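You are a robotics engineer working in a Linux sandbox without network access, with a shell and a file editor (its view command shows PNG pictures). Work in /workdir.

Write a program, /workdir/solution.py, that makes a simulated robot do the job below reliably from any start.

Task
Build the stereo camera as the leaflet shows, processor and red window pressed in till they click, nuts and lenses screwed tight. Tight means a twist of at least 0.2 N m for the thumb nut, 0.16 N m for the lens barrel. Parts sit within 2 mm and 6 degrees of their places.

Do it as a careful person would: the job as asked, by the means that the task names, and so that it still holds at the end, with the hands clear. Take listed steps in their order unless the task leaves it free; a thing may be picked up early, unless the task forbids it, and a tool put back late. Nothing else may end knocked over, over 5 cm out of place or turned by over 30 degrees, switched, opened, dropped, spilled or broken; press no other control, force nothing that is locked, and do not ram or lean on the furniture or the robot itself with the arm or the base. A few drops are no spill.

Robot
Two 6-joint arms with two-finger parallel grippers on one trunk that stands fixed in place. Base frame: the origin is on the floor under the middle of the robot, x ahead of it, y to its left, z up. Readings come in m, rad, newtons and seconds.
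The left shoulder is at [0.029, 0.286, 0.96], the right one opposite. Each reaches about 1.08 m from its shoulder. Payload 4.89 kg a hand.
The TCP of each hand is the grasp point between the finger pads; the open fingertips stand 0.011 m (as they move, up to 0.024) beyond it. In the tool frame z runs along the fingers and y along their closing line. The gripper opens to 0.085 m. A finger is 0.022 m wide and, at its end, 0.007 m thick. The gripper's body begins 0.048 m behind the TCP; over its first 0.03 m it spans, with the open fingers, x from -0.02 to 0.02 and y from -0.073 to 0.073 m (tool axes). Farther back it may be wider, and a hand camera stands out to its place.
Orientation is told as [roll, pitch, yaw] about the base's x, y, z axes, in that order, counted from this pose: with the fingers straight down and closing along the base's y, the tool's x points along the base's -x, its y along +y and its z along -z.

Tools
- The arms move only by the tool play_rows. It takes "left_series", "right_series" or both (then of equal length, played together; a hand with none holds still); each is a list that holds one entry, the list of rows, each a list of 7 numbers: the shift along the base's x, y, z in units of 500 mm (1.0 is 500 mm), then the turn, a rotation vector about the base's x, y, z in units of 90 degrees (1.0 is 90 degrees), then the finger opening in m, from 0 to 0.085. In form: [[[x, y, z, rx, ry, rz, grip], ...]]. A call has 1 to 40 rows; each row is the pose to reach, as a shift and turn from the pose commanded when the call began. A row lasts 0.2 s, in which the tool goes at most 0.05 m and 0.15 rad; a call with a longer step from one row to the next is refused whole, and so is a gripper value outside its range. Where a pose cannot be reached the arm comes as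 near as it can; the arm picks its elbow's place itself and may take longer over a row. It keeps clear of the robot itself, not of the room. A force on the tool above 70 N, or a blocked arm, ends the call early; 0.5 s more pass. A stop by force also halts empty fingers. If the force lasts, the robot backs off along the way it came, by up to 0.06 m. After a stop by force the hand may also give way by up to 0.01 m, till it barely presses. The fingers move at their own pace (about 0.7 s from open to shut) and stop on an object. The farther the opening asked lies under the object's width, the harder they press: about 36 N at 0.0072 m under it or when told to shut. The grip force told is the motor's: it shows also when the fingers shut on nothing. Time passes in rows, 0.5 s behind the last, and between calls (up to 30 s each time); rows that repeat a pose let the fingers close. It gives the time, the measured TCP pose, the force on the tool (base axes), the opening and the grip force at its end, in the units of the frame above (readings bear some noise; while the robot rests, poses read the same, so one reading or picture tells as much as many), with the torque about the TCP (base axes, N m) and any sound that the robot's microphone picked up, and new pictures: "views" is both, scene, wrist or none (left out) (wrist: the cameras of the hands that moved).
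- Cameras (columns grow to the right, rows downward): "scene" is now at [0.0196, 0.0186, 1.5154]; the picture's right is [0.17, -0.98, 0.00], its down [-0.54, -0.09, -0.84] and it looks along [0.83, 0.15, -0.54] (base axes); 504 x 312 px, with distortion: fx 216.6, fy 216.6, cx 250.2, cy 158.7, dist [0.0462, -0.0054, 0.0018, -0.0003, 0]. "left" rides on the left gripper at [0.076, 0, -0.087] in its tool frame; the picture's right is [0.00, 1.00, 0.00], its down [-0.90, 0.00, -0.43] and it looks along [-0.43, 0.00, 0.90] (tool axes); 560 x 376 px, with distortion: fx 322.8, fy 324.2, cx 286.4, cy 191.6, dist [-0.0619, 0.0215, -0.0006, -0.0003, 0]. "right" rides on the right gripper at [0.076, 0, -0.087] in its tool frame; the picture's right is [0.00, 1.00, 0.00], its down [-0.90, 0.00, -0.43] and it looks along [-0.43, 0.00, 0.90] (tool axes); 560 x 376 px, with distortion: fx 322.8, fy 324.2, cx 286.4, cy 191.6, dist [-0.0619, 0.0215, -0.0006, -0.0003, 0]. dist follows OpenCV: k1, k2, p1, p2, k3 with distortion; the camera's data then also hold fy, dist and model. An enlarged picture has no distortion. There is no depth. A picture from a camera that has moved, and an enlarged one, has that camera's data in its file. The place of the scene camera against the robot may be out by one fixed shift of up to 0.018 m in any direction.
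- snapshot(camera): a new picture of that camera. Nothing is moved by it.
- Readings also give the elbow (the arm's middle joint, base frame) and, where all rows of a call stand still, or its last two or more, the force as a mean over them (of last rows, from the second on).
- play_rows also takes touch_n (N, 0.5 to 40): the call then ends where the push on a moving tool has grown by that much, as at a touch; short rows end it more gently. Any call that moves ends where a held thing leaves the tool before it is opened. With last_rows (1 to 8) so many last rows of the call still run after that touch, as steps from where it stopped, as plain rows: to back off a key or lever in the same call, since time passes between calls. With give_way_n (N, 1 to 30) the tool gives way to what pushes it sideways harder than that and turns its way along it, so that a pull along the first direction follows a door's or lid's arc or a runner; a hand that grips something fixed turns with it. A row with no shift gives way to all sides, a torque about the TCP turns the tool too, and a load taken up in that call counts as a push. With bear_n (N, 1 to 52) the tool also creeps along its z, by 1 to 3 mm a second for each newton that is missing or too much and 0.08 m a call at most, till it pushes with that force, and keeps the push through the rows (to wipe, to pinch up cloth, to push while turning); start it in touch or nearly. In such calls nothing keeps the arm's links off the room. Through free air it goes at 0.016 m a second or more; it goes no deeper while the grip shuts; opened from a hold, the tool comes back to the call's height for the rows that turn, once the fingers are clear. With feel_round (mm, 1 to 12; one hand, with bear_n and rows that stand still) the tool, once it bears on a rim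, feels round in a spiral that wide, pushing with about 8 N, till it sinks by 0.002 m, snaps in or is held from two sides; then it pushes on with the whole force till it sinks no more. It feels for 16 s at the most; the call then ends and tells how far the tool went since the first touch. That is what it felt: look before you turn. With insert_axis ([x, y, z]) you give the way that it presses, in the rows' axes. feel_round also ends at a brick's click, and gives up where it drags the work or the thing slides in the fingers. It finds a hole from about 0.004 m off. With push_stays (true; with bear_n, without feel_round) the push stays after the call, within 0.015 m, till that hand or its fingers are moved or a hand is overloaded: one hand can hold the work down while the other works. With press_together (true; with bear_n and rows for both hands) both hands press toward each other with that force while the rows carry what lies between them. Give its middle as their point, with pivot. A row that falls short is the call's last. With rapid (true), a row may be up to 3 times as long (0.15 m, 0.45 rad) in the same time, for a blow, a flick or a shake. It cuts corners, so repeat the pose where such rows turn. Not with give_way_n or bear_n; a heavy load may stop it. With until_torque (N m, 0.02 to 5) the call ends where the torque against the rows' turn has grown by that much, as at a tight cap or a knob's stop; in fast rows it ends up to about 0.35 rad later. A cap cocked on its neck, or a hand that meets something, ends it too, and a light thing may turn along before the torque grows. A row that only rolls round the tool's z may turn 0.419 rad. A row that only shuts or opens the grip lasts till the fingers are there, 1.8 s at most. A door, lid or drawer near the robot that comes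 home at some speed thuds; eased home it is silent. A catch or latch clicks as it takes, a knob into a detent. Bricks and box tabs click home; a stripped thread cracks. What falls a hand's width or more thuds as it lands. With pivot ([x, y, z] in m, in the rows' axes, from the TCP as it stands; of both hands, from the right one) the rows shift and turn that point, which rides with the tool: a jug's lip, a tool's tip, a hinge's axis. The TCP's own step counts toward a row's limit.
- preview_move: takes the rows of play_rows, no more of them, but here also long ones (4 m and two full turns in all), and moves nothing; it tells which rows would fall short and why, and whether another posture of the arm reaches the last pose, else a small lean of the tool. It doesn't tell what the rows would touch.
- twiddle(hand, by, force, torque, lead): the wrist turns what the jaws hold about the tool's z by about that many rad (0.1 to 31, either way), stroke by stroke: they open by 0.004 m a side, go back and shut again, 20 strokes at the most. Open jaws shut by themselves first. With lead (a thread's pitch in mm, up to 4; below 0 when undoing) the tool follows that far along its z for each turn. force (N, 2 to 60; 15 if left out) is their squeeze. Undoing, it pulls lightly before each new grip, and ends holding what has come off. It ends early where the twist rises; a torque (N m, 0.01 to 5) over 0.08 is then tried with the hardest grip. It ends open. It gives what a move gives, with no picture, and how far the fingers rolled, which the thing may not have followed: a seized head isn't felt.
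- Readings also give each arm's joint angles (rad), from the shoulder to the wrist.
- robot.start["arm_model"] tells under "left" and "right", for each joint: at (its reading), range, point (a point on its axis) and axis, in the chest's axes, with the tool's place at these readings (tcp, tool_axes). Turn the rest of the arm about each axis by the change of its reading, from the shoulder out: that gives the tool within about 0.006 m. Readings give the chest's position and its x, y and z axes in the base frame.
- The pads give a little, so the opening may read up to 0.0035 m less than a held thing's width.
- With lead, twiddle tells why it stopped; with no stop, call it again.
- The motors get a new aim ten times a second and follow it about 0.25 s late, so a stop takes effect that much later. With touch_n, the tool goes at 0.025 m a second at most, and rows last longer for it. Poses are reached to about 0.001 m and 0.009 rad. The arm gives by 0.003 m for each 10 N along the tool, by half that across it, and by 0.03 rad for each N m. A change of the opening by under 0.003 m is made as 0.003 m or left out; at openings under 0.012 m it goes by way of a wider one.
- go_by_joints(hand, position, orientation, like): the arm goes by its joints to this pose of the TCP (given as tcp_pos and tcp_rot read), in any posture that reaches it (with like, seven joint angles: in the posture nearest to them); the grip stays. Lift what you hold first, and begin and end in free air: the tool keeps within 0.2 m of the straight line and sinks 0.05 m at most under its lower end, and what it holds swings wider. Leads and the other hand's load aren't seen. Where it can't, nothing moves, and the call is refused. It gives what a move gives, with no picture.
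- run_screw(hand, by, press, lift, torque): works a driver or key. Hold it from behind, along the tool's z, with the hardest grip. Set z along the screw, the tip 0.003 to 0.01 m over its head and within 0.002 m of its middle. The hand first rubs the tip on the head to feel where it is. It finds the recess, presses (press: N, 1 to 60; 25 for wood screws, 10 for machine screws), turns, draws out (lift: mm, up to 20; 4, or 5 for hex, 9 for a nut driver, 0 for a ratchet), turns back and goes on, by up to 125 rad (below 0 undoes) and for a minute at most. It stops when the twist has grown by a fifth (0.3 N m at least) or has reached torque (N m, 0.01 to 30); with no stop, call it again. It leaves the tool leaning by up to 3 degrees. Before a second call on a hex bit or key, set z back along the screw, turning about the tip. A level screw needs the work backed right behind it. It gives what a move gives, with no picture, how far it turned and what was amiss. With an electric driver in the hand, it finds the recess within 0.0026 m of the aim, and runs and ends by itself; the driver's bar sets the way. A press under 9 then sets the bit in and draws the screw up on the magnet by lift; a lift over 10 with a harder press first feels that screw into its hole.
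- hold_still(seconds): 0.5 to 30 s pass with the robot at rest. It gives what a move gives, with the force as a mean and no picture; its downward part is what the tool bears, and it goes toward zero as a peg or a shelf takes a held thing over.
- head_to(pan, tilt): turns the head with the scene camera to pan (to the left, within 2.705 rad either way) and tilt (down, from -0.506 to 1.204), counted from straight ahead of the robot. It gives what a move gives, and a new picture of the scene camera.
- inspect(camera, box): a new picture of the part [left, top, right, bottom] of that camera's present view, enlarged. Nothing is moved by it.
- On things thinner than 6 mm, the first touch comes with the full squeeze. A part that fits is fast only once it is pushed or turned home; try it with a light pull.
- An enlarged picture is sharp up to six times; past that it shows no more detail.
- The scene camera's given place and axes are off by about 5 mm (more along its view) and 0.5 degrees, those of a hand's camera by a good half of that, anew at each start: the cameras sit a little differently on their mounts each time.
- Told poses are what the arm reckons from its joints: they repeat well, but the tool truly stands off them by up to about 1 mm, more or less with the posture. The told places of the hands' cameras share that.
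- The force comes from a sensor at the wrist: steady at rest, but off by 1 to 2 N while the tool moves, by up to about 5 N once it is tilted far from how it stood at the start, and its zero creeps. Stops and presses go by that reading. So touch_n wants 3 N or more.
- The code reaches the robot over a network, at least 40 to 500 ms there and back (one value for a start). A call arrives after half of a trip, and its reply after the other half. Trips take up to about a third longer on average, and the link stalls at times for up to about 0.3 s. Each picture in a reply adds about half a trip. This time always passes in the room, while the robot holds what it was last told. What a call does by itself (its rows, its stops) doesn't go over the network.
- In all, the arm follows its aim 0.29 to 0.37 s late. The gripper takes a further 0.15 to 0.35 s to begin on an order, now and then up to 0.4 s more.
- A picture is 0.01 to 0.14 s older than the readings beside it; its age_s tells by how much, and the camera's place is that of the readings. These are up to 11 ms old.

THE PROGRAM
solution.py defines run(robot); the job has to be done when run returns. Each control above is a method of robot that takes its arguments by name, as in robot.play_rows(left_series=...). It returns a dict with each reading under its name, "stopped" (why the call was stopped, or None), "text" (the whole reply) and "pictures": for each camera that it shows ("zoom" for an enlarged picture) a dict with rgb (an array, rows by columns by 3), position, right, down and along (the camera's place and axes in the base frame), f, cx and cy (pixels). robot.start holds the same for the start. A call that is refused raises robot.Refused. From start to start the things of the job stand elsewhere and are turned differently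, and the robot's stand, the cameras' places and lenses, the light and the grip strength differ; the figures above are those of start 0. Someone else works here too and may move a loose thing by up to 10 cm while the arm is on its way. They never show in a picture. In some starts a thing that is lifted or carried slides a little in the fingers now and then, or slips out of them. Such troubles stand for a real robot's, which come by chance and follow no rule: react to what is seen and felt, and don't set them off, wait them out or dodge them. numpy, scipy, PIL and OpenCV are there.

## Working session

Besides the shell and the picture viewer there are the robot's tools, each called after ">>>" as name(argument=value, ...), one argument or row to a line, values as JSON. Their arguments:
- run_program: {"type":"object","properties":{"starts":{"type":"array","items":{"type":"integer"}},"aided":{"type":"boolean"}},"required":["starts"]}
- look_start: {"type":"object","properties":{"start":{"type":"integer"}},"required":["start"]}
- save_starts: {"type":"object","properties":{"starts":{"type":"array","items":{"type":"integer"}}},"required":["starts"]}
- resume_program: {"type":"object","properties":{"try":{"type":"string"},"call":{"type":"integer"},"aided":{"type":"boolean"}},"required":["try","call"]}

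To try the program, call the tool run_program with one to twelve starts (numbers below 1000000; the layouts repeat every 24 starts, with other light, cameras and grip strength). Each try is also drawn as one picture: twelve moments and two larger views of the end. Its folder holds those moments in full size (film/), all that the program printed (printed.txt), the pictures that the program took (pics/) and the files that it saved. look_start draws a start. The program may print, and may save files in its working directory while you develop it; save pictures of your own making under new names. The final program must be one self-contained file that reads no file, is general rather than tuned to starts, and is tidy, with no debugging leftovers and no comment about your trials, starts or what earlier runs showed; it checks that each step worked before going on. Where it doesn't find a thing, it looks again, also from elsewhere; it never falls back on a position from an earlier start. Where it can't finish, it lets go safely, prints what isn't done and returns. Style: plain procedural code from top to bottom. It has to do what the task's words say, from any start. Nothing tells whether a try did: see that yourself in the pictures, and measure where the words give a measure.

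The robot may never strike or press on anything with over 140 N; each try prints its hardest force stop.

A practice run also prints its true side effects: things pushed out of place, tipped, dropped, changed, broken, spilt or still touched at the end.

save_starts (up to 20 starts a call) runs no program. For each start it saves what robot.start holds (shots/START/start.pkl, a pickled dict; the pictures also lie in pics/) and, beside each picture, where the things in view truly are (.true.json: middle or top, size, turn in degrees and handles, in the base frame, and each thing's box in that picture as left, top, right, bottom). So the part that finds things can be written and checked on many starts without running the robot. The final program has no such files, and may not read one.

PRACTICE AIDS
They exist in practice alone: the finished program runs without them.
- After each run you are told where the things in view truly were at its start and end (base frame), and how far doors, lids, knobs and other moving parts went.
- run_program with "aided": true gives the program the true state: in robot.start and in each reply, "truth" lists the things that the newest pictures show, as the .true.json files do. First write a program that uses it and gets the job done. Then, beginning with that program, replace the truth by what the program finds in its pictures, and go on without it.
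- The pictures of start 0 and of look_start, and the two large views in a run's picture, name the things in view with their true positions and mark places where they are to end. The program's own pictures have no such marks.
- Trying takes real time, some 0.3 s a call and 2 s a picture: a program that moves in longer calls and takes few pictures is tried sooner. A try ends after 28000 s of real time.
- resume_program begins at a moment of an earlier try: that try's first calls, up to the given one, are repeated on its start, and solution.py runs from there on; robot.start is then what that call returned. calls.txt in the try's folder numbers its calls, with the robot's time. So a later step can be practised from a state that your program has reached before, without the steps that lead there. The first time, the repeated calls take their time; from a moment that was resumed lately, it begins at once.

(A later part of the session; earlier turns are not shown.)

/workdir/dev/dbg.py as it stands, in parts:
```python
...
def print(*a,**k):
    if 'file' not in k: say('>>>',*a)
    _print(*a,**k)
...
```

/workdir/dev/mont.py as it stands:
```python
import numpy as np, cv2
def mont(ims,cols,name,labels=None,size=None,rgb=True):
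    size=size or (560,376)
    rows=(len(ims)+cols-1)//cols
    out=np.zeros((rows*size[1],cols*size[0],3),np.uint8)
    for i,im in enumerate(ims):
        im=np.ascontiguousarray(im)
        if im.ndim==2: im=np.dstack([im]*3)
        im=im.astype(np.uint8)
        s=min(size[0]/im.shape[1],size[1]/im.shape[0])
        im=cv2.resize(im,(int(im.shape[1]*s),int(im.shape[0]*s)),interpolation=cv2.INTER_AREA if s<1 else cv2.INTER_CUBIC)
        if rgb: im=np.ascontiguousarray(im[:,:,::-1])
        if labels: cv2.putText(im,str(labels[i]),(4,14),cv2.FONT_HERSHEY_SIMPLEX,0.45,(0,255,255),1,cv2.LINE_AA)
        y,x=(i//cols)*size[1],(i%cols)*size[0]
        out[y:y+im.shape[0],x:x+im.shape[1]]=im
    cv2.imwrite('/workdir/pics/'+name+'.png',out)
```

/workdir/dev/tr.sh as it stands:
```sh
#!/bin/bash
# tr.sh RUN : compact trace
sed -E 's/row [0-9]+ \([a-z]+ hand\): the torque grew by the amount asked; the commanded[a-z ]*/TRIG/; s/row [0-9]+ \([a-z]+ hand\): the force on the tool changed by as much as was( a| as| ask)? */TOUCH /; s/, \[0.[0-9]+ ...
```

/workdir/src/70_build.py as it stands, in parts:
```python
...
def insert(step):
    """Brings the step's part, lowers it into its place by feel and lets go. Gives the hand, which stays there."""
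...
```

```bash
cd /workdir; cat src/60_handle.py src/70_build.py; cat dev/mk.py; cat dev/dbg.py 2>/dev/null | head -120
```

```text
# ---------------------------------------------------------------- Taking and putting down

def hover(hand, thing, hold, opening):
    """Brings the opened fingers over the thing."""
    hands[hand]["opening"] = opening
    travel(hand, raised(thing["pose"] @ hold, np.ptp(hull(thing)[:, 2]) + 10))


def grip(hand, thing, hold, width):
    """Lowers the fingers around the thing and shuts them on it, where it is this wide."""
    goal = thing["pose"] @ hold
    go(hand, raised(goal, np.ptp(hull(thing)[:, 2])))
    if not move(hand, goal, 4, touch_n=6):
        if tool(hand)[2, 3] > goal[2, 3] + 3:
            lose(thing)
            raise Setback(f"the fingers met something beside the {name_of(thing)}")
        move(hand, raised(tool(hand), 1), 4)
    set_fingers(hand, 0)
    if not -2.5 < gap_of(hand) - width < 7:
        lose(thing)
        raise Setback(f"the fingers missed the {name_of(thing)}")
    hands[hand].update(load=thing, in_hand=inv(tool(hand)) @ thing["pose"])


def pick(hand, thing, hold):
    """Measures an upright part from above, grips it and measures how it sits in the fingers."""
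    width = PARTS[thing["kind"]]["width"]
    hover(hand, thing, hold, width + FINGER_ROOM)
    if not locate(thing, close_up(hand, thing, 14)):
        lose(thing)
        raise Setback(f"the {name_of(thing)} is not where it was")
    grip(hand, thing, hold, width)
    pose, share = measure(thing, close_up(hand, thing, 3), thing["pose"], 3, 0.05, 0.2)
    if share > 0.4:
        thing["pose"] = pose
    hands[hand].update(in_hand=inv(tool(hand)) @ thing["pose"], share=max(share, 0.5))


def check_hold(hand):
    """Measures again how the load sits in the fingers, which may have changed only a little."""
    thing = hands[hand]["load"]
    pose, share = measure(thing, close_up(hand, thing, 3), thing["pose"], 2, 0.03, tilt=0.01)
    slide = twist(inv(thing["pose"]) @ pose)
    if norm(slide[:3]) > 0.6 or norm(slide[3:]) > 0.02 or share < 0.65 * hands[hand]["share"]:
        raise Setback(f"the {name_of(thing)} has slid in the fingers")
    thing["pose"], hands[hand]["in_hand"] = pose, inv(tool(hand)) @ pose


def set_down(hand, spot):
    """Lowers the load on to the spot by feel, lets go and rises clear of it."""
    thing = hands[hand]["load"]
    travel(hand, raised(spot @ inv(hands[hand]["in_hand"]), 12))
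    move(hand, raised(aim(hand), -18), 1.5, touch_n=4)
    let_go(hand, FINGER_ROOM)
    rise = np.ptp(hull(thing)[:, 2]) + 10
    if fallen(thing):
        lose(thing)
    else:
        thing["pose"] = upright(thing["pose"], TABLE)
    go(hand, raised(aim(hand), rise), 10)


def relay(thing, toward, suits):
    """Moves the thing to a free spot on the table that suits, and tells whether there was a way to."""
    for _, hand, hold in takes(thing, thing["pose"])[:1] or leaning_takes(thing)[:8]:
        spot = stopover(thing, hand, hold, toward, suits)
        if spot is not None:
            pick(hand, thing, hold)
            set_down(hand, spot)
            return True
    return False


def make_room(thing, pose):
    """Moves one of the loose parts that stand next to the thing, in this pose, out of the way."""
    there = dict(thing, pose=pose)
    for gap, other in cheapest((distance_to(there, hull(other)), other) for other in things
                               if other is not thing and other["seat"] is None and not fallen(other)):
        if gap < 60 and relay(other, other["pose"][:3, 3], lambda spot: distance_to(there, [spot[:3, 3]]) > 80):
            return
    if fallen(thing):
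        lose(thing)
    raise Setback(f"neither hand can get at the {name_of(thing)} or its place")


def turn_up(thing):
    """Puts a fallen part down more upright, or first makes room to get at it. It is then to be looked at again."""
    way = way_up(thing)
    if way is None:
        make_room(thing, thing["pose"])
    else:
        hand, hold, width, room, spot = way
        hover(hand, thing, hold, width + room)
        grip(hand, thing, hold, width)
        set_down(hand, spot)
    lose(thing)


def recover():
    """Looks for the parts that were lost, and stands up those that have fallen over or on to something."""
    for _ in range(6):
        while bench["lost"]:
            hunt(*bench["lost"].popitem())
        lying = [thing for thing in things if fallen(thing)]
        if not lying:
            return
        turn_up(lying[0])
    raise Setback(f"the {name_of(lying[0])} does not stay upright")


def find(kind):
    """The loose parts of this kind; if none is known, the table is searched again from other places."""
    recover()
    for shift in (0, 70, -70):
        if not loose(kind):
            survey(shift, kind)
            recover()
    if not loose(kind):
        raise Setback(f"no {PARTS[kind]['name']} is to be seen")
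    return loose(kind)


def fetch(kind, goal):
    """Takes up a part of this kind with a hand and hold that can put it at the goal. Where it stands too far
    for that, it is first brought nearer. Gives the hand and the pose, alike to the goal, to put the part in."""
    for _ in range(4):
        ways = [(direct_way(thing, thing["pose"], goal), thing) for thing in find(kind)]
        (cost, hand, hold, end), thing = min(ways, key=lambda way: (way[0][0], norm((way[1]["pose"] - goal)[:3, 3])))
        if cost < np.inf:
            pick(hand, thing, hold)
            return hand, end
        able = {hand for end in alike(kind, goal)[:2] for _, hand, _ in takes(thing, end, RELEASE_ROOM)}
        if not able:
            make_room(thing, goal)
        elif not relay(thing, goal[:3, 3], lambda spot: any(stretch_left(hand, spot[:3, 3]) > 25 for hand in able)):
            make_room(thing, thing["pose"])
    raise Setback(f"no way was found to bring the {PARTS[kind]['name']} to its place")


# ---------------------------------------------------------------- Building in

NUDGES = [frame(), *(frame(turn=0.005 * way) for way in (Z, -Z)), *(frame(0.7 * way) for way in (Y, -Y, X, -X))]


def base_of(step):
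    """The part that this step's part goes into."""
    if step["kind"] == "filter":
        return built("board", step["x"])
    return built("cover" if step["kind"] in ("window", "lens") else "plate", 0)


def find_work(hand):
    """Looks from high up for where the camera lies now."""
    top = built("cover", 0) or built("plate", 0)
    for yaw in (0, 1.5, -1.5):
        rise_over(hand, *top["pose"][:2, 3] - 60 * frame(turn=yaw * Z)[:2, 0], 200, yaw)
        view = zoom(hand, top["pose"][:3, 3], 240)
        if locate(top, view) or locate(top, view, 120, 0.7):
            return


def sight_place(hand, step, end):
    """Holds the part just beside its place, so that the camera can measure what it goes into."""
    over = raised(end, step["over"] - step["rest"] + 15) @ inv(hands[hand]["in_hand"])
    if step["kind"] == "cover":
        inward = np.sign(end[:3, 1] @ (hands[hand]["shoulder"] - end[:3, 3])) * end[:3, 1]
        aside, point, radius = frame(80 * inward) @ over @ frame(-45 * X), carry(over, 70 * X), 90
    else:
        aside, point, radius = over @ frame(-(PARTS[step["kind"]]["radius"] + 18) * X), end[:3, 3], 42
    travel(hand, raised(aside, max(0, clear_height(hand, [aside]) - aside[2, 3])))
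    if not locate(base_of(step), zoom(hand, (*point[:2], end[2, 3]), radius)):
        raise Setback(f"the {name_of(base_of(step))} is not where it was")


def placing(hand, place, height):
    """The upright pose of the tool that holds its load at this height over the place."""
    pose = upright(place, TABLE + height) @ inv(hands[hand]["in_hand"])
    return upright(pose @ DOWN, pose[2, 3]) @ DOWN


def insert(step):
    """Brings the step's part, lowers it into its place by feel and lets go. Gives the hand, which stays there."""
    hand, end = fetch(step["kind"], bench["work"] @ frame((step["x"], 0, step["rest"])))
    thing, seat = hands[hand]["load"], inv(bench["work"]) @ end
    short = 1 if step["kind"] in PRESSED else 0
    sight_place(hand, step, end)
    check_hold(hand)
    for nudge in NUDGES:
        place = bench["work"] @ nudge @ seat
        over = placing(hand, place, step["over"])
        go(hand, raised(over, max(aim(hand)[2, 3] - over[2, 3], 3)), 18)
        free = move(hand, over, 4, touch_n=6)
        check_hold(hand)
        if free:
            settle(hand, placing(hand, place, step["over"]))
        move(hand, raised(aim(hand), step["rest"] + (short or -2) - height_of(thing)), 1.2, touch_n=4)
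        if height_of(thing) > step["rest"] + short + 1.4:
            bear(hand, 5)
        if height_of(thing) < step["entered"]:
            let_go(hand, RELEASE_ROOM)
            thing["seat"] = seat
            return hand
        go(hand, raised(aim(hand), over[2, 3] + 3 - aim(hand)[2, 3]), 4)
    raise Setback(f"the {name_of(thing)} does not go into its place")


def confirm(hand, step, height):
    """Lifts the hand and makes sure that the step's part sits in its place, at this height."""
    thing = built(step["kind"], step["x"])
    model = PARTS[thing["kind"]]
    hands[hand]["opening"] = max(hands[hand]["opening"], model["width"] + RELEASE_ROOM)
    go(hand, raised(aim(hand), model["height"] + 8), 10)
    set_fingers(hand, model["width"] + 30)
    if step["kind"] != "cover":
        locate(base_of(step), zoom(hand, thing["pose"][:3, 3], 75), 12)
    place = bench["work"] @ frame((step["x"], 0, height), yaw_of(thing["seat"]) * Z)
    pose, share = measure(thing, close_up(hand, thing, 12), place, 4, tilt=0.01)
    off = twist(inv(place) @ pose)
    if share < 0.5 or norm(off[:3]) > 1.6 or norm(off[3:]) > 0.07:
        lose(thing)
        raise Setback(f"the {model['name']} does not sit right")
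    thing.update(pose=pose, seat=inv(bench["work"]) @ place)


def come_over(thing):
    """Brings a hand over a part that is built in, measures it there and gives the hand."""
    model, options = PARTS[thing["kind"]], takes(thing, thing["pose"], RELEASE_ROOM)
    if not options:
        raise Setback(f"neither hand can get at the {model['name']}")
    _, hand, hold = options[0]
    hover(hand, thing, hold, model["width"] + FINGER_ROOM)
    if not locate(thing, close_up(hand, thing, 14)):
        lose(thing)
        raise Setback(f"the {model['name']} is no longer in its place")
    return hand


def down_at(hand, point):
    """The tool straight down at the point, turned as it is now."""
    return frame(point, yaw_of(aim(hand) @ DOWN) * Z) @ DOWN


def press(hand, thing):
    """Pushes the part home with the shut fingertips, harder each time, until it clicks."""
    top = down_at(hand, carry(thing["pose"], (PRESSED[thing["kind"]] + tip_reach(0)) * Z))
    set_fingers(hand, 0)
    go(hand, raised(top, 7), 10)
    move(hand, raised(top, -3), 1.2, touch_n=3)
    for force in (20, 32, 45):
        bear(hand, force)
        if bench["clicked"]:
            break
    go(hand, raised(aim(hand), 10), 4)
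    if not bench["clicked"]:
        raise Setback(f"the {name_of(thing)} has not clicked")


def stroke(hand, thing, angle, pace, torque, push=0):
    """Takes a new grip on the part and turns it clockwise by the angle, following its thread and bearing down
    with the push, as a share of the grip. Tells whether the twist rose to the torque before the end."""
    model = PARTS[thing["kind"]]
    point = carry(thing["pose"], (model["grip_at"] + tip_reach(model["width"]) + (3 if push else 0)) * Z)
    if spin(hand, down_at(hand, point), angle / 2, 0.4):
        raise Setback(f"the fingers met something beside the {model['name']}")
    settle(hand, down_at(hand, point))
    set_fingers(hand, 0)
    if abs(gap_of(hand) - model["width"]) > 2.5:
        raise Setback(f"the fingers missed the {model['name']}")
    bearing = {"bear_n": push * float(reading(hand, "finger_force"))} if push else {}
    stopped = spin(hand, raised(aim(hand), -0.4), -angle / 2, pace, PITCH, until_torque=torque, **bearing)
    set_fingers(hand, model["width"] + 8)
    if stopped and "torque" not in stopped:
        raise Setback(f"the {hand} arm was stopped: {stopped}")
    return bool(stopped)


def tighten(hand, thing, angle, pace, torque):
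    """Makes up to four slow strokes, bearing down so that the camera does not turn along, and tells whether
    the twist rose to the torque."""
    return any(stroke(hand, thing, angle, pace, torque, 0.3) for _ in range(4))


def screw(hand, thing, step):
    """Runs the part down its thread, makes sure that it is tight and adds a margin."""
    model, tight = PARTS[thing["kind"]], SCREWED[thing["kind"]]
    around = down_at(hand, carry(thing["pose"], (model["grip_at"] + tip_reach(model["width"])) * Z))
    set_fingers(hand, model["width"] + 8)
    go(hand, raised(around, model["height"]), 10)
    if not move(hand, around, 4, touch_n=6):
        raise Setback(f"the fingers met something beside the {model['name']}")
    for _ in range(int((step["rest"] - step["home"]) / PITCH) + 7):
        stiff = stroke(hand, thing, 5.4, 0.4, 0.1)
        thing["seat"][2, 3] = max(thing["seat"][2, 3] - PITCH * (2.7 - roll_of(hand)) / (2 * pi), step["home"])
        update(thing, upright(thing["pose"], TABLE + thing["seat"][2, 3]))
        if stiff and tighten(hand, thing, 0.7, 0.05, tight + 0.02):
            tighten(hand, thing, 0.55, 0.07, tight + 0.12)
            return
    raise Setback(f"the {model['name']} does not get tight")


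def carry_out(step):
    thing = built(step["kind"], step["x"])
    if thing is None:
        bench["clicked"] = False
        hand = insert(step)
        confirm(hand, step, step["rest"])
        thing = built(step["kind"], step["x"])
    else:
        hand = come_over(thing)
    if step["kind"] in PRESSED:
        press(hand, thing)
        confirm(hand, step, step["home"])
    if step["kind"] in SCREWED:
        screw(hand, thing, step)
        confirm(hand, step, step["home"])
        find_work(hand)


# ---------------------------------------------------------------- The job

def set_up(robot):
    bench.update(robot=robot, readings=robot.start, bare=np.zeros(CELLS.shape[:2], np.uint8), lost={}, clicked=False)
    for hand in SIDES:
        picture = robot.start["pictures"][hand]
        axes = Rotation.from_matrix(np.column_stack([picture["right"], picture["down"], picture["along"]]))
        shoulder = np.add(robot.start["chest position"], robot.start["arm_model"][hand]["point"][0])
        hands[hand] = {"aim": tool(hand), "load": None, "opening": 85, "out": True, "shoulder": 1000 * shoulder,
                       "mount": inv(tool(hand)) @ frame(1000 * np.array(picture["position"]), axes.as_rotvec()),
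                       "f": picture["f"], "centre": np.array([picture["cx"], picture["cy"]]),
                       "size": np.array(picture["rgb"].shape[1::-1])}


def look_over_table():
    for hand, side in SIDES.items():
        for y in (300, 200, 100):
            travel(hand, frame((680, side * y, TABLE + 210)) @ DOWN)
            if calibrate(hand):
                break
    survey()


def stretch_to_spare(pose):
    """How far the nearer arm stays short of its full stretch at the farthest place on a back plate that lies so."""
    return min(max(stretch_left(hand, carry(pose, step["x"] * X)) for hand in SIDES) for step in STEPS)


def lay_out_plate():
    """The camera is built where the back plate lies, unless that is too far off."""
    plate = find("plate")[0]
    if stretch_to_spare(plate["pose"]) < 25:
        relay(plate, plate["pose"][:3, 3], lambda spot: stretch_to_spare(spot) > 60)
        plate = find("plate")[0]
    if stretch_to_spare(plate["pose"]) < 5:
        raise Setback("the back plate cannot be brought within reach")
    plate["seat"] = np.eye(4)
    update(plate, plate["pose"])


def free_hands():
    """Puts what a hand holds down on the table, or opens it from around what is fast."""
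    for hand in SIDES:
        load = hands[hand]["load"]
        if load:
            spot = stopover(load, hand, inv(hands[hand]["in_hand"]), load["pose"][:3, 3])
            if spot is None:
                raise Setback(f"there is no room to put the {name_of(load)} down")
            set_down(hand, spot)
        elif hands[hand]["opening"] == 0:
            set_fingers(hand, gap_of(hand) + 8)


def take_stock():
    """After a setback: frees the hands, looks again at where it happened and at the work, and sets things right."""
    last = [tool(hand) for hand in SIDES if hands[hand]["out"]]
    free_hands()
    if "work" in bench:
        find_work(hand_for(bench["work"]))
    if last and not bench["lost"]:
        scan(hand_for(last[0]), last[0][0, 3] - 60, last[0][1, 3])
    recover()


def persist(action, *arguments):
    """Tries the action again after each setback, and tells whether it came off."""
    for attempt in range(8):
        try:
            if attempt:
                take_stock()
            action(*arguments)
            return True
        except Setback as setback:
            print("Setback:", setback)
    return False


def withdraw():
    free_hands()
    for hand in SIDES:
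        park(hand)


def run(robot):
    set_up(robot)
    undone = list(STEPS)
    if persist(look_over_table) and persist(lay_out_plate):
        while undone and persist(carry_out, undone[0]):
            undone.pop(0)
    persist(withdraw)
    if undone:
        print("Not done:", ", ".join(PARTS[step["kind"]]["name"] for step in undone))
    else:
        print("The stereo camera is built.")
# mk.py [clean | BODY.py [state.pkl]]
import sys,base64,glob,pickle,zlib
parts=sorted(glob.glob('/workdir/src/[0-9]*.py'))
s=''.join(open(p).read() for p in parts)
a=sys.argv[1:]
if a!=['clean']:
    s+=open('/workdir/dev/dbg.py').read()
    if a: s+=open(a[0]).read()
    if len(a)>1:
        b=open(a[1],'rb').read(); s+='\nBLOB=%r\n'%base64.b64encode(zlib.compress(b)).decode(); print('call',pickle.loads(b)['call'])
open('/workdir/solution.py','w').write(s)
compile(s,'solution.py','exec')


# ---- dev logging
import pickle,time as _time
np.set_printoptions(suppress=True,linewidth=220,precision=2)
SHOT=[0]; CALLS=[0]; LOG=[]; OUT=open('trace.txt','w'); QUIET=[0]
def say(*a): print('[%4.0f c%d]'%(bench['readings']['t'],CALLS[0]),*a,file=OUT,flush=True)
_print=print
def print(*a,**k):
    if 'file' not in k: say('>>>',*a)
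    _print(*a,**k)
def overlay(name,view,pts):
    im=(255*(np.clip(view['image'],0,255)/255)**0.75).astype(np.uint8)
    im=cv2.resize(im,None,fx=1.5,fy=1.5,interpolation=cv2.INTER_CUBIC)
    for p in pts: cv2.circle(im,tuple(((p+0.5)*24-8).astype(int)),18,(255,255,0),-1,cv2.LINE_AA,4)
    cv2.imwrite('v%03d_%s.jpg'%(SHOT[0],name),im[:,:,::-1]); SHOT[0]+=1
def small(v): return dict(v,image=cv2.imencode('.jpg',v['image'].round().astype(np.uint8),[cv2.IMWRITE_JPEG_QUALITY,97,cv2.IMWRITE_JPEG_SAMPLING_FACTOR,cv2.IMWRITE_JPEG_SAMPLING_FACTOR_444])[1])
_measure=measure; TRIED=[]
def measure(thing,view,pose0,*a,**k):
    pose,share=_measure(thing,view,pose0,*a,**k)
    if QUIET[0]: TRIED.append((thing['kind'],share,pose,view)); return pose,share
    d=twist(inv(pose0)@pose); e=shown(thing,pose,view)
    say('   see',SHOT[0],thing['kind'],'share %.2f n %d'%(share,len(e)),'d',d[:3],np.degrees(d[3:]),'at',pose[:3,3])
    LOG.append(dict(shot=SHOT[0],kind=thing['kind'],view=small(view),pose0=pose0,pose=pose,edges=e.astype(np.float32),share=share,args=(a,k),others=[(t['kind'],t['pose'].copy()) for t in things if t is not thing]))
    overlay(thing['kind'],view,project(view,carry(pose,e[:,0]))[0])
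    return pose,share
_identify=identify
def identify(hand,view,place,length):
    QUIET[0]=1; TRIED.clear(); r=_identify(hand,view,place,length); QUIET[0]=0
    at=place[:2,3]
    if TRIED:
        T=sorted(TRIED,key=lambda t:-t[1]); k,s,p,v=T[0]
        say('  blob',SHOT[0],at.round(),round(length),'->',r and r['kind'],r and r['pose'][:2,3],r and '%.0f'%np.degrees(yaw_of(r['pose'])),[(t[0],round(float(t[1]),2)) for t in T[:3]])
        LOG.append(dict(shot=SHOT[0],kind='blob',hand=hand,view=small(v),wide=small(view),place=place,tried=[t[:3] for t in T],others=[(t['kind'],t['pose'].copy()) for t in things]))
        overlay('blob_'+k,v,project(v,carry(p,shown({'kind':k,'seat':None},p,v)[:,0]))[0])
    return r
def st(hand):
    r=bench['readings']; load=hands[hand]['load']
    return 'p %s F %s T %s gap %.1f/%.0f %s %s %s'%(tool(hand)[:3,3],reading(hand,'wrist_force'),reading(hand,'ft_torque'),gap_of(hand),reading(hand,'finger_force'),(r['stopped'] or '')[:80].replace('stopped in ','').replace('the force on the tool changed by as much as was asked','touch'),r['text'].partition('heard:')[2][:40].strip(),'load %s'%(inv(bench['work'])@load['pose'])[:3,3] if load and 'work' in bench else '')
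_call=call; TRUTH={}
def call(control,**a):
    r=_call(control,**a); CALLS[0]+=1
    for t in r.get('truth') or []: TRUTH[(t['name'],round(t['centre'][0],2),round(t['centre'][1],2))]=(CALLS[0],t)
    if control=='play_rows':
        hand='left' if 'left_series' in a else 'right'; o={k:v for k,v in a.items() if 'series' not in k}
        if r['stopped'] or 'heard' in r['text'] or 'bear_n' in o or 'until_torque' in o: say('     ',hand,o,st(hand),'roll %.2f'%roll_of(hand))
    return r
def truths(since=3):
    return [(t['name'][:9],*[int(round(1000*c)) for c in t['centre']],int(t['yaw']),int(t.get('tilt',0))) for c,t in TRUTH.values() if c>CALLS[0]-since]
_confirm=confirm
def confirm(hand,step,h):
    try: _confirm(hand,step,h)
    finally: say('   truth',truths(1))
_look=look_around
def look_around(hand):
    c=CALLS[0]; r=_look(hand)
    if r: say('   odd',[p[:2,3].round().tolist() for p in r])
    if 'work' in bench: say('   truth',truths(CALLS[0]-c))
    return r
def tiltof(q): return np.degrees(np.arccos(np.clip(q[2,2],-1,1)))
_ba=best_attitude; FITS=[]
def best_attitude(thing,views,point,att):
    r=_ba(thing,views,point,att); FITS.append((point,*r)); return r
_mo=make_out
def make_out(kind,views,place):
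    FITS.clear(); t=_time.process_time(); r=_mo(kind,views,place); mid=PARTS[kind]['height']/2*Z
    say('  make_out',SHOT[0],kind,place[:2,3].round(),'%.0fs'%(_time.process_time()-t),' '.join('%s(%.2f t%.0f %s)'%('*' if r and q is r['pose'] else '',s,tiltof(q),carry(q,mid).round()) if s else '-' for p,s,q in FITS))
    tr=[t for t in truths(1) if np.hypot(t[1]-place[0,3],t[2]-place[1,3])<110 and not any(norm(t[1:3]-o['pose'][:2,3])<4 for o in things)]; say('   truth',tr)
    LOG.append(dict(shot=SHOT[0],kind='seek',what=kind,views=[small(v) for v in views],place=place,things=[dict(t) for t in things],truth=tr,pose=r and r['pose']))
    for v in views: overlay('seek_'+kind,v,project(v,carry(r['pose'],shown(r,r['pose'],v)[:,0]))[0] if r else [])
    return r
_way_up=way_up
def way_up(thing):
    t=_time.process_time(); r=_way_up(thing)
    if r is None:
        LOG.append(dict(kind='noway',thing=dict(thing),things=[dict(t) for t in things if t is not thing],bare=bench['bare'].copy(),hands=pickle.dumps(hands))); return r
    hand,hold,opening,room,spot=r; opening=(opening,room)
    say('way_up',thing['kind'],hand,'tilt %.0f -> %.0f'%(tiltof(thing['pose']),tiltof(spot)),'tool z',(thing['pose']@hold)[:3,2],(spot@hold)[:3,2],'opening',opening,'spot',spot[:3,3],'%.0fs'%(_time.process_time()-t)); return r
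_route=route
def route(hand,goal):
    r=_route(hand,goal)
    if len(r)>2: say('   route',[p[:2,3].round().astype(int).tolist() for p in r])
    return r
def traced(name,show=lambda *a:''):
    f=globals()[name]
    def g(*a,**k):
        say(name,show(*a)); t=_time.process_time(); return f(*a,**k)
    globals()[name]=g
traced('pick',lambda hand,t,hold:(hand,t['kind'],t['pose'][:2,3],'lean %.2f'%np.arccos(min(1,-hold[2,2])),'posture',np.array(posture(hand,t['pose']@hold))))
traced('set_down',lambda hand,spot:(hand,spot[:2,3],'%.0f'%np.degrees(yaw_of(spot))))
traced('survey',lambda *a:a); traced('take_stock'); traced('look_around',lambda h:(h,tool(h)[:3,3])); traced('make_room',lambda t,p:t['kind']); traced('confirm',lambda h,s,z:(s['kind'],z))
traced('let_go',lambda h,r:st(h))
_forget=forget
def forget(t): say('forget',t['kind'],t['pose'][:3,3]); _forget(t)
_calibrate=calibrate
def calibrate(hand):
    m=hands[hand]['mount']; r=_calibrate(hand); say('calibrate',hand,r,twist(inv(m)@hands[hand]['mount'])*[1,1,1,1e3,1e3,1e3]); return r
def save(name):
    pickle.dump(dict(hands=hands,things=things,call=CALLS[0],bench={k:v for k,v in bench.items() if k not in ('robot','readings')}),open('state_%s.pkl'%name,'wb'))
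def restore(robot,blob):
    import base64,zlib
    s=pickle.loads(zlib.decompress(base64.b64decode(blob))); bench.update(s['bench'],robot=robot,readings=robot.start); things[:]=s['things']; hands.update(s['hands']); CALLS[0]=s['call']
    if 'left_tcp_pos' not in robot.start:
        bench['readings']=robot.hold_still(seconds=0.5); CALLS[0]+=1
_carry_out=carry_out
def carry_out(step):
    i=[k for k,s in enumerate(STEPS) if s is step][0]
    say('=== step',i,step['kind'],step['x']); save('%02d_c%d'%(i,CALLS[0])); _carry_out(step)
_lay=lay_out_plate
def lay_out_plate():
    say('found',len(things),sorted((t['kind'],*t['pose'][:2,3].round().astype(int).tolist()) for t in things)); cv2.imwrite('bare.png',255*bench['bare'].T); save('found_c%d'%CALLS[0]); _lay()
_run=run
def run(robot):
    try:
        if 'BLOB' in globals(): restore(robot,BLOB); body(robot)
        elif 'body' in globals(): set_up(robot); body(robot)
        else: _run(robot)
    finally: say('cpu %.0f'%_time.process_time()); pickle.dump(LOG,open('log.pkl','wb'))
def rest_from(i):
    undone=STEPS[i:]
```

```bash
cd /workdir; ls runs | tail -12; ls runs/051_start15 | head -40; ls runs/051_start15/pics | head; cat dev/b_15.py; W=200 dev/tr.sh runs/051_start15 | head -30; ls dev
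```

```text
048_start75
048_start76
048_start77
048_start78
048_start82
049_start12
049_start13
049_start14
049_start15
049_start16
049_start17
051_start15
bare.png
calls.txt
film
film.png
log.pkl
pics
printed.txt
solution.py
state_00_c70.pkl
state_found_c55.pkl
trace.txt
v000_blob_lens.jpg
v001_blob_nut.jpg
v002_blob_filter.jpg
v003_blob_plate.jpg
v004_blob_board.jpg
v005_blob_window.jpg
v006_blob_projector.jpg
v007_blob_board.jpg
v008_blob_filter.jpg
v009_blob_processor.jpg
v010_blob_lens.jpg
v011_blob_nut.jpg
v012_blob_cover.jpg
v013_blob_processor.jpg
v014_blob_lens.jpg
v015_blob_nut.jpg
v016_blob_cover.jpg
v017_blob_cover.jpg
v018_blob_lens.jpg
v019_blob_nut.jpg
v020_blob_cover.jpg
v021_blob_lens.jpg
v022_plate.jpg
v023_plate.jpg
v024_processor.jpg
v025_plate.jpg
v026_blob_processor.jpg
v027_blob_lens.jpg
v028_seek_processor.jpg
000_left.json
000_left.png
000_right.json
000_right.png
000_scene.json
000_scene.png
004_zoom.json
004_zoom.png
005_zoom.json
005_zoom.png
def body(robot):
    look_over_table(); lay_out_plate()
    try: carry_out(STEPS[0])
    except Setback as e:
        print(e)
        global recover
        def recover():
            for _ in range(2):
                while bench["lost"]: hunt(*bench["lost"].popitem())
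                lying=[t for t in things if fallen(t)]
                if lying: turn_up(lying[0])
        take_stock()
b_15.py
b_c2.py
b_cov.py
b_drop.py
b_rec.py
b_small.py
b_survey.py
b_torque.py
b_torque2.py
b_tq.py
b_tq2.py
b_win.py
core.py
dbg.py
e1.py
e2.py
e3.py
e4.py
e5.py
e6.py
e7.py
g_finger.py
g_fit.py
g_parts.py
g_plate.py
g_plate2.py
handeye.pkl
ins.py
lib0.py
mk.py
mont.py
off.py
ortho.py
rt.sh
set_barrel.pkl
set_board.pkl
set_cell.pkl
set_cover.pkl
set_module.pkl
set_nut.pkl
set_plate.pkl
set_projector.pkl
set_window.pkl
solution_v1.py
t_fall.py
t_fit.py
t_proc.py
t_seek.py
tight.py
tr.sh
vs.py
x1.py
x1a.py
x1b.py
x2.pysed: can't read /workdir/runs/runs/051_start15/trace.txt: No such file or directory
```

```bash
cd /workdir; head -20 runs/051_start15/trace.txt; ls runs/051_start15/pics | head -40; cat runs/051_start15/calls.txt | head -14 | cut -c1-200; cat runs/051_start15/pics/004_zoom.json; grep -h calibrate runs/0[34]*/trace.txt | cut -c1-120 | awk '{$1="";$2="";print}' | sort | uniq | head -90
```

```text
[   5 c4] calibrate left True [-0.09  1.14 -1.62  1.45 -2.38  1.79]
[  11 c8] calibrate right True [ 1.53  1.44 -7.24  0.78  0.29 -2.45]
[  11 c8] survey ()
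[  14 c9] look_around ('right', array([ 660.3, -399.9, 1000. ]))
[  14 c11]   blob 0 [ 656. -149.] 52 -> lens [ 654.32 -154.97] -0 [('lens', 0.97), ('nut', 0.36), ('board', 0.26)]
[  14 c12]   blob 1 [ 696. -322.] 24 -> nut [ 694.98 -322.26] -0 [('nut', 0.97), ('lens', 0.3), ('window', 0.28)]
[  14 c13]   blob 2 [815. -70.] 35 -> filter [818.05 -67.31] -0 [('filter', 0.93), ('window', 0.29), ('nut', 0.24)]
[  18 c14] look_around ('right', array([ 659.7, -229.8, 1000.3]))
[  18 c16]   blob 3 [ 889. -144.] 260 -> plate [ 889.62 -143.5 ] -1 [('plate', 0.86), ('plate', 0.61), ('cover', 0.16)]
[  18 c17]   blob 4 [774.  31.] 42 -> board [780.01  38.26] 3 [('board', 0.95), ('board', 0.74), ('nut', 0.47)]
[  18 c18]   blob 5 [ 814. -253.] 30 -> window [ 815.4  -252.15] -0 [('window', 1.0), ('projector', 0.33), ('nut', 0.32)]
[  18 c19]   blob 6 [777. -53.] 32 -> projector [775.78 -53.19] -0 [('projector', 1.0), ('board', 0.21), ('lens', 0.2)]
[  23 c20] look_around ('right', array([659.7, -70. , 999.9]))
[  23 c22]   blob 7 [811. 151.] 43 -> board [822.36 154.17] -42 [('board', 0.99), ('board', 0.78), ('lens', 0.29)]
[  23 c23]   blob 8 [698.  79.] 26 -> filter [699.53  80.29] 0 [('filter', 1.0), ('projector', 0.33), ('nut', 0.31)]
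[  27 c24] look_around ('right', array([809.9, -70.1, 999.8]))
[  30 c26] look_around ('right', array([ 810.3, -230.3, 1000.5]))
[  32 c28] look_around ('right', array([ 809.6, -400. , 1000. ]))
[  38 c31] look_around ('left', array([660.1, 400.1, 999.4]))
[  38 c33]   blob 9 [718. 244.] 40 -> None None None [('processor', 0.65), ('lens', 0.31), ('nut', 0.23)]
000_left.json
000_left.png
000_right.json
000_right.png
000_scene.json
000_scene.png
004_zoom.json
004_zoom.png
005_zoom.json
005_zoom.png
009_zoom.json
009_zoom.png
010_zoom.json
010_zoom.png
012_zoom.json
012_zoom.png
013_zoom.json
013_zoom.png
014_zoom.json
014_zoom.png
015_zoom.json
015_zoom.png
018_zoom.json
018_zoom.png
019_zoom.json
019_zoom.png
020_zoom.json
020_zoom.png
021_zoom.json
021_zoom.png
022_zoom.json
022_zoom.png
025_zoom.json
025_zoom.png
026_zoom.json
026_zoom.png
027_zoom.json
027_zoom.png
029_zoom.json
029_zoom.png
1 2.4 s play_rows
2 5.1 s play_rows
3 5.2 s inspect
4 5.3 s inspect
5 8.4 s play_rows
6 11.2 s play_rows
7 11.3 s inspect
8 11.4 s inspect
9 13.9 s play_rows
10 14.0 s inspect
11 14.2 s inspect
12 14.9 s inspect
13 15.3 s inspect
14 18.0 s play_rows
{"position": [0.6032, 0.3009, 1.0366], "right": [-0.0004, 1.0, 0.0008], "down": [0.9018, -0.0, 0.4323], "along": [0.4323, 0.0009, -0.9018], "f": 769.4, "cx": -68.5, "cy": -82.0, "age_s": 0.049}  c4] calibrate left True [ -0.3 0.68 -10.71 -0.32 0.04 1.4 ]
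  c4] calibrate left True [ 0.08 0.95 -1.31 0.86 -2.78 -5.51]
  c4] calibrate left True [ 0.11 0.92 -1.3 0.54 -2.92 -5.3 ]
  c4] calibrate left True [ 0.13 0.79 3.7 3.88 2.07 -4.97]
  c4] calibrate left True [ 0.13 0.79 3.7 3.88 2.09 -4.98]
  c4] calibrate left True [ 0.14 0.79 3.7 3.87 2.06 -4.96]
  c4] calibrate left True [ 0.14 0.8 3.7 3.91 2.05 -4.97]
  c4] calibrate left True [ 0.23 0.62 -2.13 0.8 0.66 3.37]
  c4] calibrate left True [ 0.34 -1.88 3.98 6.13 6.59 -7.03]
  c4] calibrate left True [ 0.35 -0.17 -1.78 -0.03 -0.43 -2.18]
  c4] calibrate left True [ 0.35 -0.17 -1.78 -0.08 -0.4 -2.15]
  c4] calibrate left True [ 0.48 -0.24 -1.47 4.28 1. -0.83]
  c4] calibrate left True [ 0.51 1.03 -6.09 2.82 2.91 2.61]
  c4] calibrate left True [ 0.51 1.03 -6.09 2.83 2.91 2.6 ]
  c4] calibrate left True [ 0.52 1.03 -6.09 2.85 2.87 2.62]
  c4] calibrate left True [ 0.52 1.03 -6.1 2.84 2.91 2.63]
  c4] calibrate left True [ 0.65 -0.21 4.67 4.42 2. -3.3 ]
  c4] calibrate left True [ 0.99 3.93 -2.43 5.68 -0.43 -3.11]
  c4] calibrate left True [ 1.05 1.13 2.06 4.85 0.24 -4.53]
  c4] calibrate left True [ 1.1 -1.56 -2.48 -1.62 1.78 -0.24]
  c4] calibrate left True [ 1.21 -0.13 -1.41 1.66 4.72 -3.75]
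  c4] calibrate left True [ 1.27 -0.93 -2.25 -0.56 3.1 1.46]
  c4] calibrate left True [ 1.29 -0.93 -2.25 -0.6 2.88 1.5 ]
  c4] calibrate left True [ 1.46 1.23 0.94 -3.7 4.14 -1.47]
  c4] calibrate left True [ 1.46 1.24 0.95 -3.68 4.17 -1.53]
  c4] calibrate left True [ 1.51 1.17 0.93 8.42 2.07 -1.02]
  c4] calibrate left True [ 1.68 0.54 -2.99 4.53 -0.22 3.29]
  c4] calibrate left True [ 1.69 0.52 -3. 4.36 -0.31 3.33]
  c4] calibrate left True [ 1.71 0.5 -2.99 4.18 -0.46 3.47]
  c4] calibrate left True [ 3.03 4.38 -2.99 0.35 -1.12 -5.9 ]
  c4] calibrate left True [ 3.04 4.38 -3.01 0.31 -1.15 -5.84]
  c4] calibrate left True [ 3.17 4.59 -0.91 2.3 -1.02 -2.73]
  c4] calibrate left True [ 3.28 1.12 6.47 1.09 1.48 -2.38]
  c4] calibrate left True [ 4.29 -1.92 2.63 1.47 4.4 10.05]
  c4] calibrate left True [ 4.39 2.49 0.83 -0.25 2.49 5.63]
  c4] calibrate left True [-0.09 -2.18 7.87 -2.11 -1.46 -2.65]
  c4] calibrate left True [-0.54 0.39 0.23 -1.36 -4.15 -1.76]
  c4] calibrate left True [-0.55 1.77 -2.18 6.42 -4.4 4.79]
  c4] calibrate left True [-0.6 0.29 -1.98 -3.7 1.78 -1.05]
  c4] calibrate left True [-0.61 2.65 1.74 -0.58 0.09 -9.94]
  c4] calibrate left True [-0.71 1.81 -0.8 2.5 -1.4 3.76]
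  c4] calibrate left True [-0.9 -0.1 -8.29 -2.57 -1.77 1.18]
  c4] calibrate left True [-0.97 0.79 -1.59 4.41 -2.62 3.26]
  c4] calibrate left True [-1.06 -1.82 -1.05 2.7 -0.6 -2.04]
  c4] calibrate left True [-1.14 1.82 -0.19 1.36 -2.6 3.33]
  c4] calibrate left True [-1.17 1.79 -0.18 1.02 -2.48 3.13]
  c4] calibrate left True [-1.18 1.78 -0.18 0.91 -2.37 3.06]
  c4] calibrate left True [-1.18 1.78 -0.18 0.91 -2.4 3.08]
  c4] calibrate left True [-1.6 1.21 -5.71 -0.6 2.49 0.09]
  c4] calibrate left True [-2.13 2.42 4.75 4.66 2.96 7.56]
  c4] calibrate left True [-2.43 2.97 2.06 5.42 -1.33 -0.63]
  c4] calibrate left True [-2.56 4.26 4.13 2.03 -0.81 -3.93]
  c4] calibrate left True [-2.77 2.2 1.83 -0.7 -0.78 -1.16]
  c4] calibrate left True [-2.96 -1.5 0.89 2.17 1.09 4.57]
  c4] calibrate left True [-2.96 -1.5 0.89 2.19 1.09 4.56]
  c4] calibrate left True [-3.52 -0.38 -1.16 3.58 -5.67 -2.87]
  c4] calibrate left True [-3.54 -0.39 -1.16 3.49 -5.51 -2.91]
  c4] calibrate left True [-3.54 -0.39 -1.16 3.5 -5.49 -2.92]
  c4] calibrate left True [-5.63 -0.06 6.83 8.08 -4.48 -2.64]
  c4] calibrate left True [-5.64 -0.07 6.83 8.03 -4.43 -2.67]
  c4] calibrate left True [0.75 0.99 0.08 1.92 1.7 4.28]
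  c4] calibrate left True [1.03 1.8 3.18 3.5 1.98 3.12]
  c4] calibrate left True [3.05 0.1 0.88 2.55 6.09 2.26]
  c8] calibrate right True [ 0.01 -0.35 7.59 1.75 -0.55 -2.43]
  c8] calibrate right True [ 0.03 4.2 -1.7 0.86 4.74 3.11]
  c8] calibrate right True [ 0.04 -0.33 7.58 2.02 -0.76 -2.24]
  c8] calibrate right True [ 0.04 4.19 -1.7 0.84 4.69 3.14]
  c8] calibrate right True [ 0.14 1.02 -2.68 6.99 2.52 -4.16]
  c8] calibrate right True [ 0.31 -0.56 1.8 0.92 0.92 1.63]
  c8] calibrate right True [ 0.32 2.41 -0.15 -1.49 3.67 -6.47]
  c8] calibrate right True [ 0.32 2.41 -0.15 -1.52 3.64 -6.48]
  c8] calibrate right True [ 0.34 -0.57 1.81 0.91 0.63 1.67]
  c8] calibrate right True [ 0.44 2.11 5.05 2.76 5.49 -5.7 ]
  c8] calibrate right True [ 0.47 1.74 2.14 2.49 -1.8 1.59]
  c8] calibrate right True [ 0.49 0.96 7.16 6.47 -3.75 1.59]
  c8] calibrate right True [ 0.5 1.74 2.14 2.44 -1.91 1.82]
  c8] calibrate right True [ 0.52 1.68 2.15 1.83 -2.18 1.9 ]
  c8] calibrate right True [ 0.53 1.68 2.16 1.79 -2.17 1.95]
  c8] calibrate right True [ 0.63 -0.11 -1.85 4.79 0.44 3.09]
  c8] calibrate right True [ 0.63 -0.11 -1.86 4.81 0.42 3.09]
  c8] calibrate right True [ 0.65 -0.13 -1.85 4.67 0.24 3.12]
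  c8] calibrate right True [ 1.01 -0.25 -4.11 3.2 -3.52 -0.91]
  c8] calibrate right True [ 1.08 0.49 3.86 5.42 -1.05 4.56]
  c8] calibrate right True [ 1.09 -1.28 -5.09 6.57 -2.6 2.26]
  c8] calibrate right True [ 1.22 -2.93 0.66 5.35 0.77 -6.43]
  c8] calibrate right True [ 1.32 1.52 -1.5 7.19 -2.32 0.28]
  c8] calibrate right True [ 1.36 0.69 0.51 -0.1 1.56 -0.32]
  c8] calibrate right True [ 1.41 2.55 -5.35 -1.36 2.07 7.6 ]
  c8] calibrate right True [ 1.82 -0.99 -3.71 1.69 -5.69 -2.17]
  c8] calibrate right True [ 1.82 -0.99 -3.71 1.69 -5.71 -2.16]
```

```bash
cd /workdir; export OMP_NUM_THREADS=1 OPENBLAS_NUM_THREADS=1; python3 - <<'E'
import sys; sys.path.insert(0,'dev')
from mont import mont
import cv2
ims=[cv2.imread(f'runs/051_start15/pics/{n}_zoom.png') for n in ('004','005','009','010')]
import numpy as np
cv2.imwrite('pics/m1.png',np.vstack([np.hstack(ims[:2]),np.hstack(ims[2:])]))
print(ims[0].shape)
E
cat runs/051_start15/pics/000_left.json; echo; cat runs/051_start15/pics/000_right.json; echo; sed -n 20,80p runs/051_start15/trace.txt | cut -c1-220
```

```text
(375, 560, 3)
{"position": [0.4653, 0.1449, 1.1678], "right": [-0.0004, 1.0, 0.0003], "down": [0.9018, 0.0002, 0.4321], "along": [0.4321, 0.0004, -0.9018], "f": 322.8, "cx": 286.4, "cy": 191.6, "fy": 324.2, "dist": [-0.0619, 0.0215, -0.0006, -0.0003, 0], "model": "radial", "age_s": 0.034}
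{"position": [0.5048, -0.3024, 1.0822], "right": [-0.001, 1.0, 0.0001], "down": [0.9026, 0.0009, 0.4306], "along": [0.4306, 0.0005, -0.9026], "f": 322.8, "cx": 286.4, "cy": 191.6, "fy": 324.2, "dist": [-0.0619, 0.0215, -0.0006, -0.0003, 0], "model": "radial", "age_s": 0.037}
[  38 c33]   blob 9 [718. 244.] 40 -> None None None [('processor', 0.65), ('lens', 0.31), ('nut', 0.23)]
[  38 c34]   blob 10 [818. 447.] 50 -> None None None [('lens', 0.7), ('processor', 0.28), ('nut', 0.25)]
[  38 c35]   blob 11 [775. 375.] 24 -> None None None [('nut', 0.75), ('lens', 0.29), ('filter', 0.27)]
[  38 c35]    odd [[718.0, 244.0], [818.0, 447.0], [775.0, 375.0]]
[  42 c36] look_around ('left', array([ 659.3,  230. , 1000.2]))
[  42 c38]   blob 12 [934. 211.] 257 -> None None None [('cover', 0.64), ('cover', 0.54), ('plate', 0.17)]
[  42 c39]   blob 13 [717. 246.] 41 -> processor [721.03 247.07] 109 [('processor', 0.82), ('lens', 0.37), ('filter', 0.24)]
[  42 c40]   blob 14 [812. 458.] 55 -> None None None [('lens', 0.72), ('nut', 0.26), ('processor', 0.2)]
[  42 c41]   blob 15 [775. 380.] 25 -> nut [773.74 378.94] -0 [('nut', 0.79), ('filter', 0.23), ('lens', 0.16)]
[  42 c41]    odd [[934.0, 211.0]]
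[  48 c42] look_around ('left', array([ 659.8,   70.1, 1000.1]))
[  51 c44] look_around ('left', array([809.6,  70.2, 999.9]))
[  51 c46]   blob 16 [928. 210.] 257 -> None None None [('cover', 0.69), ('cover', 0.58), ('plate', 0.15)]
[  51 c46]    odd [[928.0, 210.0]]
[  55 c47] look_around ('left', array([809.8, 230. , 999.8]))
[  55 c49]   blob 17 [928. 210.] 257 -> None None None [('cover', 0.67), ('cover', 0.55), ('plate', 0.14)]
[  55 c50]   blob 18 [810. 455.] 54 -> None None None [('lens', 0.69), ('processor', 0.25), ('nut', 0.23)]
[  55 c51]   blob 19 [1070.  -26.] 54 -> None None None [('nut', 0.22), ('board', 0.14), ('window', 0.13)]
[  55 c51]    odd [[928.0, 210.0], [810.0, 455.0]]
[  60 c52] look_around ('left', array([ 810.4,  399.7, 1000.3]))
[  60 c54]   blob 20 [928. 210.] 258 -> cover [923.51 204.52] -84 [('cover', 0.8), ('cover', 0.67), ('plate', 0.23)]
[  60 c55]   blob 21 [810. 447.] 39 -> None None None [('lens', 0.69), ('nut', 0.34), ('processor', 0.21)]
[  60 c55]    odd [[810.0, 447.0]]
[  60 c55] found 12 [('board', 780, 38), ('board', 822, 154), ('cover', 924, 205), ('filter', 700, 80), ('filter', 818, -67), ('lens', 654, -155), ('nut', 695, -322), ('nut', 774, 379), ('plate', 890, -144), ('processor'
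[  60 c55] pick ('right', 'plate', array([ 889.62, -143.5 ]), 'lean 0.00', 'posture', array([51.12,  0.17, -0.18]))
[  71 c59]    see 22 plate share 0.99 n 295 d [0.41 0.05 0.37] [0.   0.03 0.05] at [ 890.03 -143.46  740.37]
[  77 c63]    see 23 plate share 0.98 n 290 d [-0.12 -0.29 -0.16] [-0.05  0.12 -0.02] at [ 889.91 -143.76  740.21]
[  77 c63] set_down ('right', array([ 780., -140.]), '-31')
[  77 c63]    route [[890, -144], [880, -180], [780, -140]]
[  89 c68]       right {'touch_n': 4} p [ 780.4 -140.   761.8] F [ 0.3 -0.8 -1.5] T [0.18 0.15 0.07] gap 58.0/25 row 12 (right hand): the force on the tool changed by as much as was    roll -0.73
[  89 c68] let_go p [ 780.4 -140.   761.8] F [ 0.3 -0.8 -1.5] T [0.18 0.15 0.07] gap 58.0/25 row 12 (right hand): the force on the tool changed by as much as was   
[  93 c70] === step 0 processor -19
[  93 c70] pick ('left', 'processor', array([721.03, 247.07]), 'lean 0.00', 'posture', array([174.03,  -0.06,   0.39]))
[ 102 c75]    see 24 processor share 0.51 n 105 d [-0.02  0.55  0.1 ] [-0.    0.03 -0.18] at [720.52 246.87 740.1 ]
[ 102 c75] forget processor [721.03 247.07 740.2 ]
[ 102 c75] >>> the processor is not where it was
[ 102 c75] take_stock 
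[ 112 c80]    see 25 plate share 0.93 n 374 d [ 0.39 -0.34 -0.  ] [0.02 0.03 0.08] at [ 780.24 -140.46  740.  ]
[ 120 c83] look_around ('left', array([ 661.2,  247.4, 1000.3]))
[ 120 c85]   blob 26 [717. 247.] 41 -> None None None [('processor', 0.73), ('lens', 0.31), ('nut', 0.22)]
[ 120 c86]   blob 27 [808. 459.] 55 -> None None None [('lens', 0.74), ('nut', 0.34), ('processor', 0.19)]
[ 120 c86]    odd [[717.0, 247.0]]
[ 120 c86]    truth [('sensor bo', 823, 154, 747, 138, 0), ('filter ce', 700, 80, 747, -157, 0), ('sensor bo', 780, 38, 747, 3, 0), ('dot proje', 776, -54, 752, 176, 0), ('front cov', 920, 209, 757, -84, 0), ('processor'
[ 136 c92]   make_out 28 processor [717. 247.] 7s *(0.96 t1 [718. 246. 756.])
[ 136 c92]    truth [('processor', 717, 246, 749, 109, 0)]
[ 136 c92] way_up processor left tilt 1 -> 0 tool z [ 0.    0.01 -1.  ] [ 0.  0. -1.] opening (np.float64(16.0), 16) spot [700. 160. 740.] 2s
[ 154 c97] set_down ('left', array([700., 160.]), '180')
[ 162 c101]       left {'touch_n': 4} p [700.  159.8 775.4] F [0.5 0.2 0.6] T [-0.05  0.05  0.04] gap 16.0/25 row 7 (left hand): the force on the tool changed by as much as was as  load [-222.1   218.23    6.26] roll 1.7
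[ 162 c101] let_go p [700.  159.8 775.4] F [0.5 0.2 0.6] T [-0.05  0.05  0.04] gap 16.0/25 row 7 (left hand): the force on the tool changed by as much as was as  load [-222.1   218.23    6.26]
[ 164 c102] forget processor [699.89 160.36 746.45]
[ 166 c103] forget processor [699.89 160.36 746.45]
[ 174 c106] look_around ('left', array([640. , 160.7, 999.8]))
[ 174 c108]   blob 31 [818. 458.] 64 -> None None None [('lens', 0.72), ('processor', 0.31), ('processor', 0.28)]
[ 174 c109]   blob 32 [702. 160.] 40 -> None None None [('processor', 0.61), ('processor', 0.48), ('lens', 0.25)]
[ 174 c109]    odd [[818.0, 458.0], [702.0, 160.0]]
[ 174 c109]    truth [('sensor bo', 823, 154, 747, 138, 0), ('filter ce', 700, 80, 747, -157, 0), ('sensor bo', 780, 38, 747, 3, 0), ('dot proje', 776, -54, 752, 176, 0), ('front cov', 920, 209, 757, -84, 0), ('thumb nut
[ 190 c115]   make_out 33 processor [818. 458.] 3s 
[ 190 c115]    truth [('thumb nut', 770, 375, 747, -65, 0), ('lens barr', 807, 445, 756, -69, 0)]
[ 209 c121]   make_out 36 processor [702. 160.] 20s *(0.79 t3 [700. 160. 756.]) (0.44 t42 [701. 163. 759.])
[ 209 c121]    truth [('processor', 700, 160, 749, -180, 0)]
[ 209 c121] way_up processor left tilt 3 -> 0 tool z [ 0.05  0.   -1.  ] [ 0.  0. -1.] opening (np.float64(26.0), 16) spot [720. 260. 740.] 1s
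```

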